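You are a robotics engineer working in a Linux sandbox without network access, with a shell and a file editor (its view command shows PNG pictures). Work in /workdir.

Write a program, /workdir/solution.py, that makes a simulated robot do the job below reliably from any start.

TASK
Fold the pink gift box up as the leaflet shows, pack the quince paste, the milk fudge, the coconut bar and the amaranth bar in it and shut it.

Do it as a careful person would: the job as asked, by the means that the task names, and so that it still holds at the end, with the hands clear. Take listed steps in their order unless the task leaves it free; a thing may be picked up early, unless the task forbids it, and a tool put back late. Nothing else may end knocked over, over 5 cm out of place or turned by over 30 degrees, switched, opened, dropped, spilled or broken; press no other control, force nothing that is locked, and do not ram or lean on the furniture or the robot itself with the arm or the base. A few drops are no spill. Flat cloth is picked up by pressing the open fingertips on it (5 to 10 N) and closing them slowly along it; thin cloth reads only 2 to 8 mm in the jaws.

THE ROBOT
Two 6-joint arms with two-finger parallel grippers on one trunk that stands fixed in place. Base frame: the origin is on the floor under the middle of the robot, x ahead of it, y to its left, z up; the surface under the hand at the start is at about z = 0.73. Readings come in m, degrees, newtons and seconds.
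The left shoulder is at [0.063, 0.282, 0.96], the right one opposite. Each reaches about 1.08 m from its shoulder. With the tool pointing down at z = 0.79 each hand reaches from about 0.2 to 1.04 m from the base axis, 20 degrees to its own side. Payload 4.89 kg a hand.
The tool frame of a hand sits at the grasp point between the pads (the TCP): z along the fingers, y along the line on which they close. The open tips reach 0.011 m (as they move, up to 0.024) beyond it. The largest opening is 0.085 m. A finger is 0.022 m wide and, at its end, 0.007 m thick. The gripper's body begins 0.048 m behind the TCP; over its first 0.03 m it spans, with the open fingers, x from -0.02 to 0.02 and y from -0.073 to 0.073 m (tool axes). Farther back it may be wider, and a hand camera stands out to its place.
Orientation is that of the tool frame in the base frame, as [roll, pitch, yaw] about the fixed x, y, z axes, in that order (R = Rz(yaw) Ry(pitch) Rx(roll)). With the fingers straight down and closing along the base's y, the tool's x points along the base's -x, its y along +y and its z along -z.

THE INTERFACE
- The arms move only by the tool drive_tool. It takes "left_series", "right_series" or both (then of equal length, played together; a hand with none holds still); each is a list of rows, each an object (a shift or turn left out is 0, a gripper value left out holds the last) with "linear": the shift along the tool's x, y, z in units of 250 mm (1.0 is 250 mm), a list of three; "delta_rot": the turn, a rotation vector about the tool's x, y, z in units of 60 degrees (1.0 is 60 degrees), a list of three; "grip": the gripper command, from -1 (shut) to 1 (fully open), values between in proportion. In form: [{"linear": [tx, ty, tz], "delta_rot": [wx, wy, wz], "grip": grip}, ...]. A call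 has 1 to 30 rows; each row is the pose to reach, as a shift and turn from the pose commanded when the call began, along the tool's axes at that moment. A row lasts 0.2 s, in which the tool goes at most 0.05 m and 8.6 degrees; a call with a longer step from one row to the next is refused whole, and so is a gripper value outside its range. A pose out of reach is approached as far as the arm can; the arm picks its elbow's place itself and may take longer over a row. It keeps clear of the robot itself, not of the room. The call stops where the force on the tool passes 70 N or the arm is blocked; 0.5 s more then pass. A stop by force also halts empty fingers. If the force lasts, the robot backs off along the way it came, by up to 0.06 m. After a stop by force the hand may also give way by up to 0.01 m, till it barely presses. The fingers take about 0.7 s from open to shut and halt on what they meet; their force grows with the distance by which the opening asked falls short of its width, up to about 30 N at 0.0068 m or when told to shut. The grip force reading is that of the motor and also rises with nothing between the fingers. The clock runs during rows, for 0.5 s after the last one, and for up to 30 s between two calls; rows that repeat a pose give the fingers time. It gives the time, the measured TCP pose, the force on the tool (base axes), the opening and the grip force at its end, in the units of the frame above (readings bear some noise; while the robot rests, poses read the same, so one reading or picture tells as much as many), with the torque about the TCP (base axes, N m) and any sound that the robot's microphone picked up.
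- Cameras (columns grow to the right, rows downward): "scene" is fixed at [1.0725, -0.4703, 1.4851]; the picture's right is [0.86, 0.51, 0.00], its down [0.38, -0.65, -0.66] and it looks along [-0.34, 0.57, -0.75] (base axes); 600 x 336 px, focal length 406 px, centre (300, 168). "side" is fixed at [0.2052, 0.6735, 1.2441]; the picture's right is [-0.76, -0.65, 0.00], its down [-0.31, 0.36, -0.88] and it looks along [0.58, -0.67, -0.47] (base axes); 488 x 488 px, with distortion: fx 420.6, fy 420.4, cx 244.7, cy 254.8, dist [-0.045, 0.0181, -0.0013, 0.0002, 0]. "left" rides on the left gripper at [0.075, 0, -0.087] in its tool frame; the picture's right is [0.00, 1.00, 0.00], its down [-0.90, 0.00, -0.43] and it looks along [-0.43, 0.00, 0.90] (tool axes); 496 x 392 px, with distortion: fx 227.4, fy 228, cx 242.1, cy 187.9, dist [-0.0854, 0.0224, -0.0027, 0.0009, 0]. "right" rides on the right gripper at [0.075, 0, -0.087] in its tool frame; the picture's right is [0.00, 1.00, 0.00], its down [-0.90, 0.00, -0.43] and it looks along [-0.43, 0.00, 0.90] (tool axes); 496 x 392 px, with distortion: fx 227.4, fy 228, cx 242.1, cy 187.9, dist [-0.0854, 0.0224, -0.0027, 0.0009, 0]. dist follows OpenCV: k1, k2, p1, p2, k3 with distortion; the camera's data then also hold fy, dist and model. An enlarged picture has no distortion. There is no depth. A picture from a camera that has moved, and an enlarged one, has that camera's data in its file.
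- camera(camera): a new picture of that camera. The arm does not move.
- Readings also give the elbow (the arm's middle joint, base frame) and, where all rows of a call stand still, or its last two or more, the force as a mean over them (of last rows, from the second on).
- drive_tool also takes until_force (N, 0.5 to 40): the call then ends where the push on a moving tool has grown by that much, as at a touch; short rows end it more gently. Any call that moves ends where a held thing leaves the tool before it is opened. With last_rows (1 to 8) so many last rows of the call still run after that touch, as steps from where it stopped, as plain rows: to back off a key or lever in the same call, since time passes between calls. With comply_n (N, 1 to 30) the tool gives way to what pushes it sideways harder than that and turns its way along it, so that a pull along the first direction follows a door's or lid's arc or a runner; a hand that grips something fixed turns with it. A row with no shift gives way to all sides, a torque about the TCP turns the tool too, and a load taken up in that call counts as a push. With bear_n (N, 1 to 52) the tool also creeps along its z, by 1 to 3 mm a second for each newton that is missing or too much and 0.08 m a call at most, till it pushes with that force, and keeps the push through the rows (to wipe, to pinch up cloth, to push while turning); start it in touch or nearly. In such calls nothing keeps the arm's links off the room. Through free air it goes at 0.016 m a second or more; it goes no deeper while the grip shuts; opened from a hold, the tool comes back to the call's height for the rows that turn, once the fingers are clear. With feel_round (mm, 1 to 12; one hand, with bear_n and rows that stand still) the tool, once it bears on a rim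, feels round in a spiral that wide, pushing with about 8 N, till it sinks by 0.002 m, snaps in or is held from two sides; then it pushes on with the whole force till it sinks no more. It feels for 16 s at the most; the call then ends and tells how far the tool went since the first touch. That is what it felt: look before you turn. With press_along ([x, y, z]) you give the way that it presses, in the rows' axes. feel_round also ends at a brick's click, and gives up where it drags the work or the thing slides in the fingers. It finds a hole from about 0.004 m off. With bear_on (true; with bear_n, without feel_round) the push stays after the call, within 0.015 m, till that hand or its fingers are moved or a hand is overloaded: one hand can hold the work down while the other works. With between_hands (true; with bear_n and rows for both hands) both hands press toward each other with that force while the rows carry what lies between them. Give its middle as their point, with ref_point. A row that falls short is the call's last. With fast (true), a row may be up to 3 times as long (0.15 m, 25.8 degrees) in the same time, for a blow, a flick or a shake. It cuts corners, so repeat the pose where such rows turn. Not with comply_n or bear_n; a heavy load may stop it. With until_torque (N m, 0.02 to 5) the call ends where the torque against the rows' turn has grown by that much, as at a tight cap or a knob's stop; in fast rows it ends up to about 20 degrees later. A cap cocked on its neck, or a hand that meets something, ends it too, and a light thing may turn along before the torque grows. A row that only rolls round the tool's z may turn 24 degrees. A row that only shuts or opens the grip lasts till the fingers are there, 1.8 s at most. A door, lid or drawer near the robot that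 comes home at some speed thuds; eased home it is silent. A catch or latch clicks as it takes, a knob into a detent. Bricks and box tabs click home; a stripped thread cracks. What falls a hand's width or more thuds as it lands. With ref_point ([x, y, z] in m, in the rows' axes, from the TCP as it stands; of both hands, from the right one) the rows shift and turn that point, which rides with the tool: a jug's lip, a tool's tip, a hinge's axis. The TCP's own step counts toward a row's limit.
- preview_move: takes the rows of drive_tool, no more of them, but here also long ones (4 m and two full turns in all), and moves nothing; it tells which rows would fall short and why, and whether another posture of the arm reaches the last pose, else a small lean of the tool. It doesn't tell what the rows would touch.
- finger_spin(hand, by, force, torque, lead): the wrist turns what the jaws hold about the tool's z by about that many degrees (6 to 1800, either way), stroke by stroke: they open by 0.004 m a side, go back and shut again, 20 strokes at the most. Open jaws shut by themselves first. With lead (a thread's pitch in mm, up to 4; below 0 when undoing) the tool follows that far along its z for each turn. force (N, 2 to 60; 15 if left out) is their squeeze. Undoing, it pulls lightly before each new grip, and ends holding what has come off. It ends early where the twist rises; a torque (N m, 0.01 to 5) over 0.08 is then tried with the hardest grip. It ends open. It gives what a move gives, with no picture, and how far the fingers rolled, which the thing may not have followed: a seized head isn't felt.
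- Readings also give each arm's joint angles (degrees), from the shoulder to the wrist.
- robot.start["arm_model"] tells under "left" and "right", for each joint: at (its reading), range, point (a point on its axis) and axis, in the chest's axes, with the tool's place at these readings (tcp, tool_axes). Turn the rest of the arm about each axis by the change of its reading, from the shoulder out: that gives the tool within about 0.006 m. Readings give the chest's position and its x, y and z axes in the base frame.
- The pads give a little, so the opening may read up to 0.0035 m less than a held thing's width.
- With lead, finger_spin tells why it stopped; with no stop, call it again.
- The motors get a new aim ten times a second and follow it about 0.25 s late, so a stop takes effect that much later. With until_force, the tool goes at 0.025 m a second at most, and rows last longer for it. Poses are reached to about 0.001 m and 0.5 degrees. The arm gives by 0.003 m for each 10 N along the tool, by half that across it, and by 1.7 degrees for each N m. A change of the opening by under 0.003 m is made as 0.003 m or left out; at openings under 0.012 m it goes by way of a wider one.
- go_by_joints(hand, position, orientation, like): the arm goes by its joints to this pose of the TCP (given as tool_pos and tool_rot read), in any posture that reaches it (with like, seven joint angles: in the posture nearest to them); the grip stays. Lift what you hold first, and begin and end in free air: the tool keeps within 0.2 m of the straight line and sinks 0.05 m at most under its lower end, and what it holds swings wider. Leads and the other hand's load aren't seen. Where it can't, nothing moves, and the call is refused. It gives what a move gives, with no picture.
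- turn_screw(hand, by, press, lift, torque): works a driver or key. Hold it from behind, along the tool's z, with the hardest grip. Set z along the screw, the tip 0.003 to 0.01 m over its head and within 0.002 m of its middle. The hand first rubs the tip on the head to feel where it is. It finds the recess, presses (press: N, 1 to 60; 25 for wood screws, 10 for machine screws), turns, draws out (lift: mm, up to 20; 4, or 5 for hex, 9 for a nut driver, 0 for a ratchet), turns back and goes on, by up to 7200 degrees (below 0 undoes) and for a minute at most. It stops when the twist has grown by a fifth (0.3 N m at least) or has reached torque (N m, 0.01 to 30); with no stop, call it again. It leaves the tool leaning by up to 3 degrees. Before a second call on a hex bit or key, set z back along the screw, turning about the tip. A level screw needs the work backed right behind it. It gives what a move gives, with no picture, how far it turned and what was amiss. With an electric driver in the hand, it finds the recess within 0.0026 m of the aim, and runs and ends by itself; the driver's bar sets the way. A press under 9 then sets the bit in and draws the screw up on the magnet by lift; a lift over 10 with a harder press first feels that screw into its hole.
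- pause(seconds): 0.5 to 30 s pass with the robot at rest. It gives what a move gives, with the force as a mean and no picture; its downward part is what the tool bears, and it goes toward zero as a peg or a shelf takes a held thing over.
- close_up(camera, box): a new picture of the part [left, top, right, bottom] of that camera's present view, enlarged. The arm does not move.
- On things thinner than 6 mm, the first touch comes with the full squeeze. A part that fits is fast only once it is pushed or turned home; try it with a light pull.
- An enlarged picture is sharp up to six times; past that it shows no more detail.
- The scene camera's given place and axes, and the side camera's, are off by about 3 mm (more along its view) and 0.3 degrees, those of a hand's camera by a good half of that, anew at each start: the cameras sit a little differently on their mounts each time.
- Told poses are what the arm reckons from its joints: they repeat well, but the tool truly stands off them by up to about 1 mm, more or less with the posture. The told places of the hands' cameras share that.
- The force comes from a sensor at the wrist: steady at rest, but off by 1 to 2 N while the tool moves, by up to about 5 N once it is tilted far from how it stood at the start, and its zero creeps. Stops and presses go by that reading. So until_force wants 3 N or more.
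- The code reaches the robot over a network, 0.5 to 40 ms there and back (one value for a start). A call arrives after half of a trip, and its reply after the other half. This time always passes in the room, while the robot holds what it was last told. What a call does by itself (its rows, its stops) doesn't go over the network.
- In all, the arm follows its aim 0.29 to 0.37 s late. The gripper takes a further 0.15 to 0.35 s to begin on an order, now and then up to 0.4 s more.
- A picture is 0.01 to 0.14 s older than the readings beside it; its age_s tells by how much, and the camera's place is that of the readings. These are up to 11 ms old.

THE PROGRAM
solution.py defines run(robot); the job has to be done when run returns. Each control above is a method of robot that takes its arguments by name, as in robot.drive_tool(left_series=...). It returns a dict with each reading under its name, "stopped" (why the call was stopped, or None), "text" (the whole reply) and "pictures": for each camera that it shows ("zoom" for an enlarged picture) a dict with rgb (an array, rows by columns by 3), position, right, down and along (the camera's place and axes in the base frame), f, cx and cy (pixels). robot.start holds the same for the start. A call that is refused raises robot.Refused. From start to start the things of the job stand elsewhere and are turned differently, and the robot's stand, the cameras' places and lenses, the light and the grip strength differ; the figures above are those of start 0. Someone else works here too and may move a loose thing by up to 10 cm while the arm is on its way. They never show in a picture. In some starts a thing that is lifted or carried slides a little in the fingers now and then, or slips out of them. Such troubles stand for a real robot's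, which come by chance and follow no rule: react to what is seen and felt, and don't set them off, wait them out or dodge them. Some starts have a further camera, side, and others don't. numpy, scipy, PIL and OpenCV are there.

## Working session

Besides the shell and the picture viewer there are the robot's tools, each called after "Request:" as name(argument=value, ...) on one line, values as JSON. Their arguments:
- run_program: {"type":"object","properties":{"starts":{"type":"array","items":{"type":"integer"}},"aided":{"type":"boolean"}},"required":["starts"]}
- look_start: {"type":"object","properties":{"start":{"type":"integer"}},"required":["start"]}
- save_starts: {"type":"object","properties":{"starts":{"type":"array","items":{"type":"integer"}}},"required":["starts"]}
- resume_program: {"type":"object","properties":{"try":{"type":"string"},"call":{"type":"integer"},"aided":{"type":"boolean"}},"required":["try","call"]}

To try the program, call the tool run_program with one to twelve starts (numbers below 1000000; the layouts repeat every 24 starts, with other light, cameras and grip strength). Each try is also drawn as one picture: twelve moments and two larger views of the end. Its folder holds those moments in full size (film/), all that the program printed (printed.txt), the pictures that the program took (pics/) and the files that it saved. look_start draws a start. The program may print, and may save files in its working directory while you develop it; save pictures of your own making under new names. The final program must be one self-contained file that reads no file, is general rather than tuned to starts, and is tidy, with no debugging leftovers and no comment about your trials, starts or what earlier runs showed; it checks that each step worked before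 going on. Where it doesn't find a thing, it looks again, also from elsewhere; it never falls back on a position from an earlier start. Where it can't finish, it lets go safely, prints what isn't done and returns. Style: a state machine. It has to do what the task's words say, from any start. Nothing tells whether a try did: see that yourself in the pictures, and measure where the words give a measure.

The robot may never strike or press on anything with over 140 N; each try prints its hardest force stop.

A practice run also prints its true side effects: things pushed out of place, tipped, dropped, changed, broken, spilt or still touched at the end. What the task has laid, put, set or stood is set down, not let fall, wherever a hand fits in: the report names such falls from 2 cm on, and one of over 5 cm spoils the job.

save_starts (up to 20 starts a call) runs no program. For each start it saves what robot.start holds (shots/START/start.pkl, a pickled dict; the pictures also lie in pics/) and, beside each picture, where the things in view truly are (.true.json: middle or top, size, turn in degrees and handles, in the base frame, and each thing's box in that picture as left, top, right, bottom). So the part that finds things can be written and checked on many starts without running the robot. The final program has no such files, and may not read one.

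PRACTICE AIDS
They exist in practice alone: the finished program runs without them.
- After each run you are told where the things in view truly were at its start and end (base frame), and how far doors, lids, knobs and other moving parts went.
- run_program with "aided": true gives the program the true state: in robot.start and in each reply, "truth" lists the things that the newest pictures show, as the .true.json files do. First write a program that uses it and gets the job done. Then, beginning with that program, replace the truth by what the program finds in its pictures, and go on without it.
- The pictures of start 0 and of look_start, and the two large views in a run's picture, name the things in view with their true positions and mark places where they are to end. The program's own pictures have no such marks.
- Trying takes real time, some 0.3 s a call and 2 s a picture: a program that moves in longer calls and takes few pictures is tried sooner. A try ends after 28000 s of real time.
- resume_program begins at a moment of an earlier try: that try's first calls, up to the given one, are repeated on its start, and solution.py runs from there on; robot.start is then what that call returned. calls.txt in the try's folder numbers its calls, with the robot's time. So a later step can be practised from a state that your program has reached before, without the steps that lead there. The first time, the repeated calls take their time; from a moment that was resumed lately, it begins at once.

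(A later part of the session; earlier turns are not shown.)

```bash
cd /workdir && wc -l src/*.py && cat src/f_moves.py
```

```text
  224 src/a_core.py
   71 src/b_card.py
  251 src/c_vision.py
  128 src/d_scene.py
  283 src/e_folds.py
  194 src/f_moves.py
  497 src/g_job.py
 1648 total


# The blank is folded with its front wall over the table's near edge, where a finger can get under the card.
OVERHANG_Y, INLAND_Y = 21, 64
BLANK_MIDDLE = np.array([0.0, 45.0, 0.0])
DRAG_LEAN = (14, -40, -40)
DRAG_SPOTS = ((172, 28), (172, -28), (112, 25), (108, -76), (108, 76), (100, 172), (42, 230), (42, -80))
# Round the box the hands come low in these rectangles; a sweet behind it would be awkward to fetch.
HAND_ZONES = ((-232, 232, -60, 122), (55, 220, 212, 270), (-160, 160, 0, 420))
FINGER_ROOM, JAW_STEP = 12, 3.1
# How far (mm) the jaws close past each sweet's length or width: a steady hold that leaves no dent.
SQUASH = {name: dict(zip((SWEET_LENGTH, SWEET_WIDTH), depths)) for name, depths in (
    ("quince paste", (4.8, 3.6)), ("milk fudge", (5.3, 4.4)), ("coconut bar", (2.9, 2.6)), ("amaranth bar", (5.5, 4.5)))}
LEAST_SQUEEZE = 0.4
BACK_ROW, FRONT_ROW, SLOT_X = 24.5, -16.5, 35
# For the back row the hand leans further, away from the standing lid.
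PACKING_TILTS = (20, 6)


def footprint(frame, *bounds):
    return frame.to_base(edge_points(rectangle(*bounds))[0])


def choose_site(table):
    """The place on the near edge that has most room either side, as the hand nearer to it sees it."""
    room = table.grid.gauge(table.behind_edge & ~table.bare)
    yaw = -90 - math.degrees(math.atan(table.edge[0]))
    sites = [BoxFrame((np.polyval(table.edge, y) + OVERHANG_Y / 1000, y, TABLE_HEIGHT), yaw, 1 if y < 0.025 else -1)
             for y in np.arange(-0.15, 0.151, 0.005)]
    return max(sites, key=lambda site: min(room(footprint(site, -285, 285, 0, 215)), 50) - abs(site.origin[1]))


def drag_plan(box, site):
    """The poses through which the blank is dragged. Large turns are made where it lies well on the table."""
    angle = wrapped(site.yaw - box.yaw)
    count = max(1, math.ceil(abs(angle) / 50))
    poses = [box]
    for stage in range(1, count):
        yaw = box.yaw + angle * stage / count
        poses.append(BoxFrame(site.to_base((0, 135, 0)) - turn(UP, yaw) @ BLANK_MIDDLE / 1000, yaw))
    return poses + [site.facing(1)]


def between(first, last, share):
    """The blank's pose part of the way through a drag."""
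    yaw = first.yaw + wrapped(last.yaw - first.yaw) * share
    middle = first.to_base(BLANK_MIDDLE) * (1 - share) + last.to_base(BLANK_MIDDLE) * share
    return BoxFrame(middle - turn(UP, yaw) @ BLANK_MIDDLE / 1000, yaw)


def swept_outlines(poses):
    return [outline for first, last in zip(poses, poses[1:]) for share in np.linspace(0, 1, 15)
            for outline in folded(between(first, last, share), {}, OUTLINES).values()]


def drag_holds(arms, table, first, last, flat):
    """Where each hand is to press for a drag: on small outer panels that lie flat, as far apart as can be."""
    middle = BoxFrame(first.origin, -90 - wrapped(last.yaw - first.yaw) / 2)
    spots = np.array([(side * x, y, 0.0) for x, y in DRAG_SPOTS for side in (1, -1) if flat or y < 0])
    starts, ends = first.to_base(spots), last.to_base(spots)
    holds, faults = {}, {}
    for frame in (middle, middle.mirror()):
        holds[frame.worker] = [BoxFrame(start, frame.yaw, frame.side).corner((0, 0, 0), DRAG_LEAN) for start in starts]
        stretch = np.array([arms.stretch(frame.worker, hold) for hold in holds[frame.worker]])
        faults[frame.worker] = (stretch > ARM_REACH - 0.02) | (np.minimum(table.inland(starts), table.inland(ends)) < 25)
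    crossed = np.minimum(starts[:, None, 1] - starts[:, 1], ends[:, None, 1] - ends[:, 1]) < 0.17
    span = np.linalg.norm(spots[:, None] - spots, axis=2) * ~(crossed | faults["left"][:, None] | faults["right"])
    if not span.any():
        raise Setback("the blank is out of reach")
    return {hand: holds[hand][index] for hand, index in zip(HANDS, np.unravel_index(span.argmax(), span.shape))}


def hover(arms, holds, height):
    arms.fly({hand: [(position + UP * height / 1000, axes, 0)] for hand, (position, axes, _) in holds.items()})


def drag_blank(arms, holds, first, last):
    """Both hands press on the blank and slide it from one pose to the other."""
    hover(arms, holds, 6)
    pressing = {"bear_n": 10, "press_along": (attitude(*DRAG_LEAN).T @ DOWN).tolist()}
    arms.move({hand: [(*arms.aim[hand], None)] * 8 for hand in HANDS}, **pressing)
    arms.settle(*HANDS)
    poses = [between(first, last, share) for share in np.linspace(0, 1, 17)[1:]]
    arms.move({hand: [(pose.to_base(first.from_base(position)), pose.axes @ first.axes.T @ axes, None) for pose in poses]
               for hand, (position, axes) in arms.aim.items()}, **pressing)
    arms.lift_off(*HANDS)
    arms.fly({hand: [arms.raised(hand, 50)] for hand in HANDS})


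class Grip(BoxFrame):
    """A way to take a sweet, by its ends or across. The jaws close along X; the hand leans toward its camera, at -Y."""

    def __init__(self, origin, yaw, hand, span, tilt):
        super().__init__(origin, yaw)
        self.hand, self.span, self.tilt = hand, span, tilt

    def at(self, height, width=None):
        """The waypoint with the jaws this far open, or holding the sweet."""
        return *self.tips((0, 0, height + 8), (self.tilt, -90, -90), width or self.span)[:2], width

    def open_at(self, height):
        return self.at(height, self.span + 2 * FINGER_ROOM)

    def moved(self, origin, yaw):
        return Grip(origin, yaw, self.hand, self.span, self.tilt)

    def leaning(self, tilt):
        return Grip(self.origin, self.yaw, self.hand, self.span, tilt)

    def fingers(self):
        return footprint(self, -self.span / 2 - FINGER_ROOM - 8, self.span / 2 + FINGER_ROOM + 8, -16, 13)

    def body(self):
        """The ground under the knuckles and the camera."""
        return np.vstack([footprint(self, -73, 73, -25 - self.tilt, 20), footprint(self, -22, 22, -100 - 2 * self.tilt, 0)])

    def sweep(self):
        """The ground under them while the camera turns toward the robot."""
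        return np.vstack([self.moved(self.origin, yaw).body() for yaw in np.linspace(self.yaw, -90, 7)])


def grips_on(sweet, hands, tilts, spans=(SWEET_LENGTH, SWEET_WIDTH)):
    """The grips on a sweet that do not have the camera on the far side."""
    yaws = [(wrapped(sweet.yaw + 90 * (span < SWEET_LENGTH) + half + 90) - 90, span) for span in spans for half in (0, 180)]
    return [Grip(sweet.origin, yaw, hand, span, tilt)
            for yaw, span in yaws if abs(yaw + 90) < 105 for hand in hands for tilt in tilts]


def holding(arms, hand):
    """Whether something is between the pads. The motor's reading is noisy, so a low one is taken again."""
    if arms.squeeze(hand) < LEAST_SQUEEZE:
        arms.wait(0.5)
    return arms.squeeze(hand) >= LEAST_SQUEEZE


def close_on_sweet(arms, grip, name):
    """Takes the sweet, keeping still until the jaws have settled; tells whether it is held."""
    arms.fly({grip.hand: [grip.open_at(0)]}, stride=16)
    arms.move({grip.hand: [grip.at(0, grip.span + 5)] * 2})
    for further in (0, JAW_STEP):
        arms.move({grip.hand: [grip.at(0, grip.span - SQUASH[name][grip.span] - further)] + [grip.at(0)] * 9})
        arms.wait(0.5)
        if holding(arms, grip.hand):
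            return True
    return False


def carry(arms, hand, way, **options):
    def watch():
        if not holding(arms, hand):
            raise Setback("the sweet has slipped out of the fingers")

    arms.fly({hand: way}, watch=watch, **options)
    watch()


def set_down(arms, grip):
    """Sets the sweet on the table under the hand. If it seems to be gone, the fingers open just clear of where it may lie."""
    height = 0.5 if holding(arms, grip.hand) else 16
    arms.fly({grip.hand: [grip.at(height)]}, stride=14)
    arms.move({grip.hand: [grip.open_at(height)] * 2})
    arms.fly({grip.hand: [grip.open_at(90)]})


def put_back(arms, grip, way):
    """Goes back along the way of a sweet and sets it down where it was taken."""
    arms.settle(grip.hand)
    nearest = np.argmin([np.linalg.norm(waypoint[0] - arms.aim[grip.hand][0]) for waypoint in way])
    arms.fly({grip.hand: way[:max(nearest, 1)][::-1]})
    set_down(arms, grip)


def in_box(grip, box, x, y, z, roll=0):
    """A waypoint for a hand with a sweet. Rolling it keeps its knuckles off the side wall."""
    position, axes, _ = box.tips((x, y, z), (grip.tilt, -90, -90), SWEET_LENGTH)
    tips, rolled = box.to_base((x, y, z)), turn(box.axes[:, 1], -roll * box.side)
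    return tips + rolled @ (position - tips), rolled @ axes, None


def way_to_box(grip, box, row):
    """Low over the table and well outside the wing, then in over the side wall."""
    x, y, _ = box.from_base(grip.origin)
    side = math.copysign(1, x)
    stations = (side * max(abs(x), 225), y, 40), (side * 225, -10, 45), (side * 160, -15, 80), (SLOT_X, row - 15, 82, 6)
    return [grip.at(30), *(in_box(grip, box, *station) for station in stations)]


def way_into_box(grip, box, row, floor):
    return [in_box(grip, box, SLOT_X, row, z, 11) for z in (50, floor + 14.2)]


def release_in_box(arms, grip, box, row):
    arms.grip(grip.hand, SWEET_LENGTH + 5)
    arms.fly({grip.hand: [in_box(grip, box, 28, row - 5, 60, 11), box.tips((SLOT_X, -5, 125), (6, -90, -90), SWEET_LENGTH + 5)]})
```

```bash
cd /workdir && cat src/a_core.py && cat dev/b.sh dev/wrap.py dev/lg.sh dev/ed.py
```

```text
import math
import re
from collections import Counter
from enum import Enum, auto
from itertools import permutations

import cv2
import numpy as np
from scipy.spatial.transform import Rotation

HANDS = ("left", "right")
OPENING = 85.0
UP = np.array([0.0, 0.0, 1.0])
DOWN = -UP
TABLE_HEIGHT = 0.73
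ARM_REACH = 0.905


class Setback(Exception):
    """A step could not be carried out."""


def sin(degrees):
    return math.sin(math.radians(degrees))


def cos(degrees):
    return math.cos(math.radians(degrees))


def unit(vector):
    vector = np.asarray(vector, float)
    return vector / np.linalg.norm(vector)


def turn(axis, degrees):
    return Rotation.from_rotvec(unit(axis) * math.radians(degrees)).as_matrix()


def heading(degrees):
    return np.array([cos(degrees), sin(degrees), 0.0])


def wrapped(degrees, period=360.0):
    return (degrees + period / 2) % period - period / 2


def attitude(tilt, toward, camera):
    """Tool axes: fingers down, camera at azimuth `camera`, then leant by `tilt` toward azimuth `toward`."""
    x = heading(camera)
    return turn(heading(toward + 90), tilt) @ np.column_stack([x, np.cross(DOWN, x), DOWN])


def tip_reach(width):
    """How far (mm) the fingertips stand out beyond the TCP at an opening."""
    return math.sqrt(58.0 ** 2 - (width / 2 - 5) ** 2) - 33.7


def tip_corners(axes, width):
    """The outer corners of the fingertips, from the middle between them."""
    half = width / 2 + 6.5
    return np.array([(x, y, 0.0) for x in (-11, 11) for y in (-half, half)]) @ axes.T


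class Arms:
    """Drives the hands through waypoints (position in m, axes, opening in mm or None) of the base frame."""

    def __init__(self, robot):
        self.robot = robot
        self.reading = robot.start
        self.clicks = 0
        self.aim = {hand: self.pose(hand) for hand in HANDS}
        self.shoulders = {hand: np.add(self.reading["chest position"], self.reading["arm_model"][hand]["point"][0])
                          for hand in HANDS}

    def pose(self, hand):
        angles = self.reading[hand + "_tool_rot"]
        return np.array(self.reading[hand + "_tool_pos"], float), Rotation.from_euler("xyz", angles, True).as_matrix()

    def force(self, hand):
        return np.array(self.reading[hand + "_ft_force"], float)

    def width(self, hand):
        return self.reading[hand + "_gripper_width"] * 1000

    def squeeze(self, hand):
        return self.reading[hand + "_grip_force"]

    def settle(self, *hands):
        """In free air the measured pose is the commanded one."""
        for hand in hands:
            self.aim[hand] = self.pose(hand)

    def _steps(self, hand, way, stride, swing):
        position, axes = self.aim[hand]
        steps = []
        for goal, goal_axes, width in way:
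            rotation = Rotation.from_matrix(axes.T @ goal_axes).as_rotvec()
            need = max(np.linalg.norm(goal - position) * 1000 / stride, math.degrees(np.linalg.norm(rotation)) / swing)
            count = max(1, math.ceil(need - 1e-9))
            for share in np.arange(1, count + 1) / count:
                steps.append((position + (goal - position) * share,
                              axes @ Rotation.from_rotvec(rotation * share).as_matrix(), width))
            position, axes = goal, goal_axes
        return steps

    def _rows(self, hand, steps):
        position, axes = self.aim[hand]
        rows = []
        for goal, goal_axes, width in steps:
            row = {"linear": (axes.T @ (goal - position) / 0.25).tolist(),
                   "delta_rot": (Rotation.from_matrix(axes.T @ goal_axes).as_rotvec(degrees=True) / 60).tolist()}
            if width is not None:
                row["grip"] = float(np.clip(2 * width / OPENING - 1, -1, 1))
            rows.append(row)
        return rows

    def move(self, ways, stride=45.0, swing=8.0, watch=None, **options):
        """Plays one way for each hand named, in rows of at most `stride` mm and `swing` degrees.

        The robot also stops where it feels something leave the fingers; `watch` is called then."""
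        steps = {hand: self._steps(hand, way, stride, swing) for hand, way in ways.items()}
        length = max(map(len, steps.values()))
        for series in steps.values():
            series += [series[-1]] * (length - len(series))
        for first in range(0, length, 30):
            part = {hand: series[first:first + 30] for hand, series in steps.items()}
            rows = {hand + "_series": self._rows(hand, series) for hand, series in part.items()}
            self.reading = self.robot.drive_tool(**rows, **options)
            self.clicks += self.reading["text"].count("click")
            stopped = self.reading["stopped"]
            if stopped:
                self.settle(*ways)
                if "left the tool" not in stopped:
                    raise Setback(stopped)
                if watch:
                    watch()
                row = first + int(re.search(r"row (\d+)", self.reading["text"])[1]) - 1
                return self.move({hand: series[row:] for hand, series in steps.items()}, stride, swing, watch, **options)
            for hand, series in part.items():
                self.aim[hand] = series[-1][:2]

    def fly(self, ways, **options):
        """A move that ends in free air."""
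        self.move(ways, **options)
        self.settle(*ways)
        for hand, way in ways.items():
            if np.linalg.norm(self.aim[hand][0] - way[-1][0]) > 0.01:
                raise Setback(f"the {hand} hand fell short")

    def stretch(self, hand, waypoint):
        """How far (m) a waypoint takes the wrist from the shoulder."""
        return np.linalg.norm(waypoint[0] - 0.24 * waypoint[1][..., 2] - self.shoulders[hand], axis=-1)

    def bear(self, hand, newtons, stay=False):
        """Presses the hand straight down on what is just under it."""
        position, axes = self.aim[hand]
        options = {"bear_on": True} if stay else {}
        self.move({hand: [(position, axes, None)] * 8}, bear_n=newtons, press_along=(axes.T @ DOWN).tolist(), **options)
        self.settle(hand)

    def lift_off(self, *hands):
        """Takes the hands off what they press on."""
        self.settle(*hands)
        self.move({hand: [self.raised(hand, 22)] for hand in hands}, stride=8)
        self.settle(*hands)

    def withdraw(self, hand):
        """Draws a hand back along its fingers, then up until it is clear of everything."""
        self.settle(hand)
        position, axes = self.aim[hand]
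        if position[2] < TABLE_HEIGHT + 0.26:
            back = position - 0.06 * axes[:, 2]
            self.move({hand: [(back, axes, None), (np.r_[back[:2], max(back[2], TABLE_HEIGHT + 0.26)], axes, None)]}, stride=25)
            self.settle(hand)

    def grip(self, hand, width):
        self.move({hand: [(*self.aim[hand], width)]})

    def wait(self, seconds):
        self.reading = self.robot.pause(seconds=seconds)

    def raised(self, hand, mm, width=None):
        position, axes = self.aim[hand]
        return position + UP * mm / 1000, axes, width


class BoxFrame:
    """The box's own frame, in mm: X to its right, Y toward its lid, Z up from the table.

    With side = -1 everything is mirrored, so that one description serves both hands."""

    def __init__(self, origin, yaw, side=1):
        self.origin, self.yaw, self.side = np.asarray(origin, float), yaw, side
        self.axes = turn(UP, yaw) @ np.diag([side, 1.0, 1.0])
        self.worker, self.holder = HANDS[::-1] if side > 0 else HANDS

    def facing(self, side):
        return BoxFrame(self.origin, self.yaw, side)

    def mirror(self):
        return self.facing(-self.side)

    def to_base(self, point):
        return self.origin + np.asarray(point, float) @ self.axes.T / 1000

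    def from_base(self, point):
        return (np.asarray(point, float) - self.origin) @ self.axes * 1000

    def tips(self, point, lean, width=0.0):
        """The waypoint that puts the middle between the fingertips at a point."""
        axes = self.axes @ attitude(*lean) @ np.diag([1.0, self.side, 1.0])
        return self.to_base(point) - axes[:, 2] * tip_reach(width) / 1000, axes, width

    def corner(self, point, lean, push=DOWN, width=0.0):
        """The waypoint that puts at a point the corner or edge of the fingertips that leads along `push`."""
        corners = tip_corners(attitude(*lean), width)
        lead = corners @ unit(push)
        return self.tips(np.asarray(point, float) - corners[lead > lead.max() - 0.3].mean(0), lean, width)

    def touching(self, point, lean, push, width=0.0):
        """The waypoint at which the fingertips, centred over a point of a face, just touch it along `push`."""
        push = unit(push)
        return self.tips(np.asarray(point, float) - push * (tip_corners(attitude(*lean), width) @ push).max(), lean, width)
#!/bin/bash
# b.sh [STOP_AT] [state file] [experiment]
cd /workdir; cat src/[a-g]_*.py dev/wrap.py $3 > solution.py
[ -n "$1" ] && [ "$1" != - ] && echo "STOP_AT='$1'" >> solution.py
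[ -n "$2" ] && [ "$2" != - ] && echo "RESUME='$(cat $2)'" >> solution.py
python3 -m py_compile solution.py && echo built; date


# ---------------------------------------------------------------- development only
import json, pickle, base64, zlib, traceback, time as _time
np.set_printoptions(suppress=True,linewidth=250,precision=2)
LOG=[]; REC=[]
def print(*a):
    LOG.append(' '.join(('%.2f'%x if isinstance(x,(float,np.floating)) else str(x)) for x in a).replace('np.float64','').replace('np.float32',''))
    open('log.txt','w').write('\n'.join(LOG)+'\n')
def tangles(tr):
    o=[]
    for t in tr:
        if t['name']=='pink gift box': o.insert(0,f"box {t['centre'][0]*1000:.0f},{t['centre'][1]*1000:.0f},{t['yaw']:.0f}"+(f" t{t['tilt']}" if t['tilt'] else ''))
        elif 'now' in t and t['name'].startswith('pink') and abs(t['now'])>0.9: o.append(''.join(w[0] for w in t['name'][14:].split())+'=%.0f'%t['now'])
    return ' '.join(sorted(o))
class Spy:
    def __init__(s,r,start): s.Refused=r.Refused; s.r=r; s.start=start; s.n=0; s.T={}; s.t=0; s.truth=[]; s.pic=0
    def __getattr__(s,name):
        def call(**k):
            s.n+=1; r=getattr(s.r,name)(**k); s.t=r.get('time',s.t)
            if r.get('pictures'):
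                s.truth=r.get('truth',[]); s.pic=s.n
                for t in s.truth: s.T[t['name']]=t
            extra=[l for l in r['text'].split('\n') if l.strip() and not l.startswith(('left_','right_','chest','time','stopped','stops so')) and 'joints allow' not in l] if name=='drive_tool' else []
            if r.get('stopped') or extra:
                fr=[f.name for f in traceback.extract_stack() if f.name not in('move','fly','grip','call','run','work','<module>','wrapper') and f.filename==traceback.extract_stack()[-1].filename]
                print(f'   ! {s.n}','/'.join(fr[-2:]),(r.get('stopped') or '').replace('; the commanded pose is now the measured one','').replace('stopped in ',''),*extra,*([f"{h[0]}:z{r[h+'_tool_pos'][2]:.3f} w{r[h+'_gripper_width']*1000:.1f} F{r[h+'_grip_force']}" for h in HANDS if h+'_series' in k] if r.get('stopped') else []))
            return r
        return call
def pose_of(b): return None if b is None else ([float(v) for v in b.origin],float(b.yaw),int(b.side))
def dump(job):
    d={}
    for k,v in job.__dict__.items():
        if k in('arms','eyes','grid') or callable(v): continue
        if k=='load': v=None
        if isinstance(v,BoxFrame): v=('BF',pose_of(v))
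        elif isinstance(v,Table): v=('TB',{a:b for a,b in v.__dict__.items() if a!='grid'})
        elif k=='sweets': v=('SW',{n:(w.origin,w.yaw,w.score,w.tint) for n,w in v.items()})
        elif isinstance(v,State): v=('ST',v.name)
        elif k=='packed': v=('SW',{n:(w.origin,w.yaw,w.score,w.tint) for n,w in v.items()})
        elif k=='holds': v=('HO',{h:(f.__name__,pose_of(b)) for h,(f,b) in v.items()})
        elif k=='visits': v=('VI',{a.name:b for a,b in v.items()})
        d[k]=v
    d['_mounts']=job.eyes.mounts; d['_aim']=job.arms.aim
    return d
def restore(job,d):
    for h in HANDS: job.eyes.mounts[h][:]=d['_mounts'][h]
    job.arms.aim=d['_aim']
    for k,v in d.items():
        if k[0]=='_': continue
        if isinstance(v,tuple) and v and isinstance(v[0],str):
            if v[0]=='BF': v=BoxFrame(*v[1])
            elif v[0]=='TB': t=Table.__new__(Table); t.__dict__.update(v[1]); t.grid=job.grid; v=t
            elif v[0]=='SW': v={n:Sweet(*w) for n,w in v[1].items()}
            elif v[0]=='HO': v={h:(globals()[f],BoxFrame(*b)) for h,(f,b) in v[1].items()}
            elif v[0]=='VI': v=Counter({State[a]:b for a,b in v[1].items()})
        setattr(job,k,v)
def run(robot):
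    start=dict(robot.start); R=globals().get('RESUME'); state=State.SURVEY
    if R: R=pickle.loads(zlib.decompress(base64.b64decode(R))); start['arm_model']=R['_model']
    spy=Spy(robot,start); spy.n=R['_n'] if R else 0
    job=Job(spy)
    if R: restore(job,R); state=State[R['_state']]
    glance=job.eyes.glance
    def logged_look(points,*hands):
        views=[]
        for h in hands:
            views+=glance(points,h)
            REC.append(dict(n=spy.n,hand=h,by=['/'.join(f.name for f in traceback.extract_stack()[-6:-1]),''],truth=spy.truth,box=pose_of(job.box),angles=dict(job.angles),mount=job.eyes.mounts[h].tolist(),
              sweets={n:pose_of(w) for n,w in job.sweets.items()},packed={n:pose_of(w) for n,w in job.packed.items()},arms={g:[np.array(v).tolist() for v in job.arms.pose(g)]+[job.arms.width(g)] for g in HANDS},position=views[-1].position.tolist()))
        json.dump(REC,open('looks.json','w'),default=float)
        return views
    job.eyes.glance=logged_look
    pick=job.pick_up
    def logged_pick(name,grip):
        g=None
        try: g=pick(name,grip); return g
        finally:
            t=spy.T.get(name); print(f'   pick {spy.n}',name[:3],grip.hand[0],int(grip.span),grip.tilt,f'w={job.arms.width(grip.hand):.1f} F={job.arms.squeeze(grip.hand)}',t and (t['centre'],t['yaw']),g and t and g.from_base(t['centre'])[:2].round())
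    job.pick_up=logged_pick
    hold=job.hold
    def logged_hold(box,take,release):
        new=box.holder not in job.holds
        hold(box,take,release)
        if new and 'pinch' in take.__name__: print(f'   {take.__name__} w={job.arms.width(box.holder):.1f} F={job.arms.squeeze(box.holder)}')
    job.hold=logged_hold
    STOP=globals().get('STOP_AT')
    for st in State:
        if st.name.lower() not in vars(Job): continue
        def wrapper(st=st,f=getattr(job,st.name.lower())):
            if st.name==STOP: raise KeyboardInterrupt
            d=dump(job); d.update(_n=spy.n,_state=st.name,_model=start['arm_model']); open(f'state_{spy.n}.b64','wb').write(base64.b64encode(zlib.compress(pickle.dumps(d))))
            n0,A0,P0=spy.n,dict(job.angles),set(job.packed); r=None
            try: r=f(); return r
            finally:
                t=spy.T.get('pink gift box'); e=t and job.box.from_base(t['centre'])
                ch={k:v for k,v in job.angles.items() if A0.get(k)!=v}
                def ta(k):
                    t=[t for t in spy.truth if t['name'][14:].replace('lid wing','wing').replace('tuck flap','flap')==k]; return '%.0f'%t[0]['now'] if t else '?'
                o=[f'#{n0} {st.name} {spy.t:.0f}s {job.box.origin[0]*1000:.0f},{job.box.origin[1]*1000:.0f},{job.box.yaw:.1f}',(f"e({e[0]:.0f},{e[1]:.0f},{wrapped(t['yaw']-job.box.yaw):.0f})" if t else '')]
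                o+=[''.join(w[0] for w in k.split())+f'={v:.0f}/{ta(k)}' for k,v in ch.items()]
                if st is State.SURVEY and job.site and n0<3: o+=['site',(job.site.origin[:2]*1000).round(),job.site.side,' '.join(f"{n[:3]}{w.score:.2f}"+(f"e{np.linalg.norm(w.origin[:2]-spy.T[n]['centre'][:2])*1000:.0f}" if n in spy.T else '') for n,w in job.sweets.items())]
                for n in set(job.packed)-P0: w=job.packed[n]; o+=[n[:3],job.box.from_base(w.origin)[:2].round(),round(wrapped(w.yaw-job.box.yaw,180)),n in spy.T and (job.box.from_base(spy.T[n]['centre']).round(),spy.T[n]['tilt'])]
                print(*o)
        setattr(job,st.name.lower(),wrapper)
    try: experiment(job,spy) if 'experiment' in globals() else job.work(state)
    except KeyboardInterrupt: print('stopped on purpose')
    except Exception: print(traceback.format_exc()[-600:])
    print(f'[{spy.t:.0f}s #{spy.n}] end')
#!/bin/bash
# lg.sh RUN : only the unusual lines of each log
for d in /workdir/runs/$1_start*; do echo "== ${d##*_}: $(grep -c PARK $d/log.txt) parks, $(grep -c '^#.* DRAG' $d/log.txt) drags, $(tail -1 $d/log.txt)"; 
python3 - $d/log.txt <<'P'
import sys,re
for l in open(sys.argv[1]):
    l=l.rstrip()
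    if l.startswith('[') or re.search(r'heard: click, click$',l) or ('wrap_side_wall' in l and 'left the tool' in l): continue
    if l.startswith('   pinch'):
        if not 1.5<float(re.search(r'w=([-\d.]+)',l)[1])<2.5: print(l)
        continue
    if l.startswith('   pick'):
        m=re.search(r'F=([-\d.]+)',l); e=re.findall(r'\[ ?([-\d.]+) +([-\d.]+)\]$',l)
        if 'None' in l or not e or max(abs(float(x)) for x in e[0])>4 or not (1.2 if ' qui ' in l else 5.5)<float(m[1])<(5 if ' qui ' in l else 14): print(l[:150])
        continue
    if l.startswith('#'):
        m=re.search(r'e\((-?\d+),(-?\d+),(-?\d+)\)',l); odd=m and max(abs(int(x)) for x in m.groups())>3
        for a,b in re.findall(r'=(-?\d+)/(-?\d+)',l): odd=odd or abs(int(a)-int(b))>13
        m=re.search(r' (qui|mil|coc|ama) \[ ?([-\d.]+) +([-\d.]+)\] (-?\d+)',l)
        if m: odd=odd or abs(abs(float(m[2]))-35)>4 or min(abs(float(m[3])-24.5),abs(float(m[3])+16.5))>4 or abs(int(m[4]))>6
        if odd or 'RECOVER' in l or 'GIVE' in l: print(l[:170])
        continue
    print(l[:190])
P
done
def sub(f,a,b):
    f='/workdir/src/'+f; s=open(f).read(); assert s.count(a)==1,(f,s.count(a),a); open(f,'w').write(s.replace(a,b))
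```

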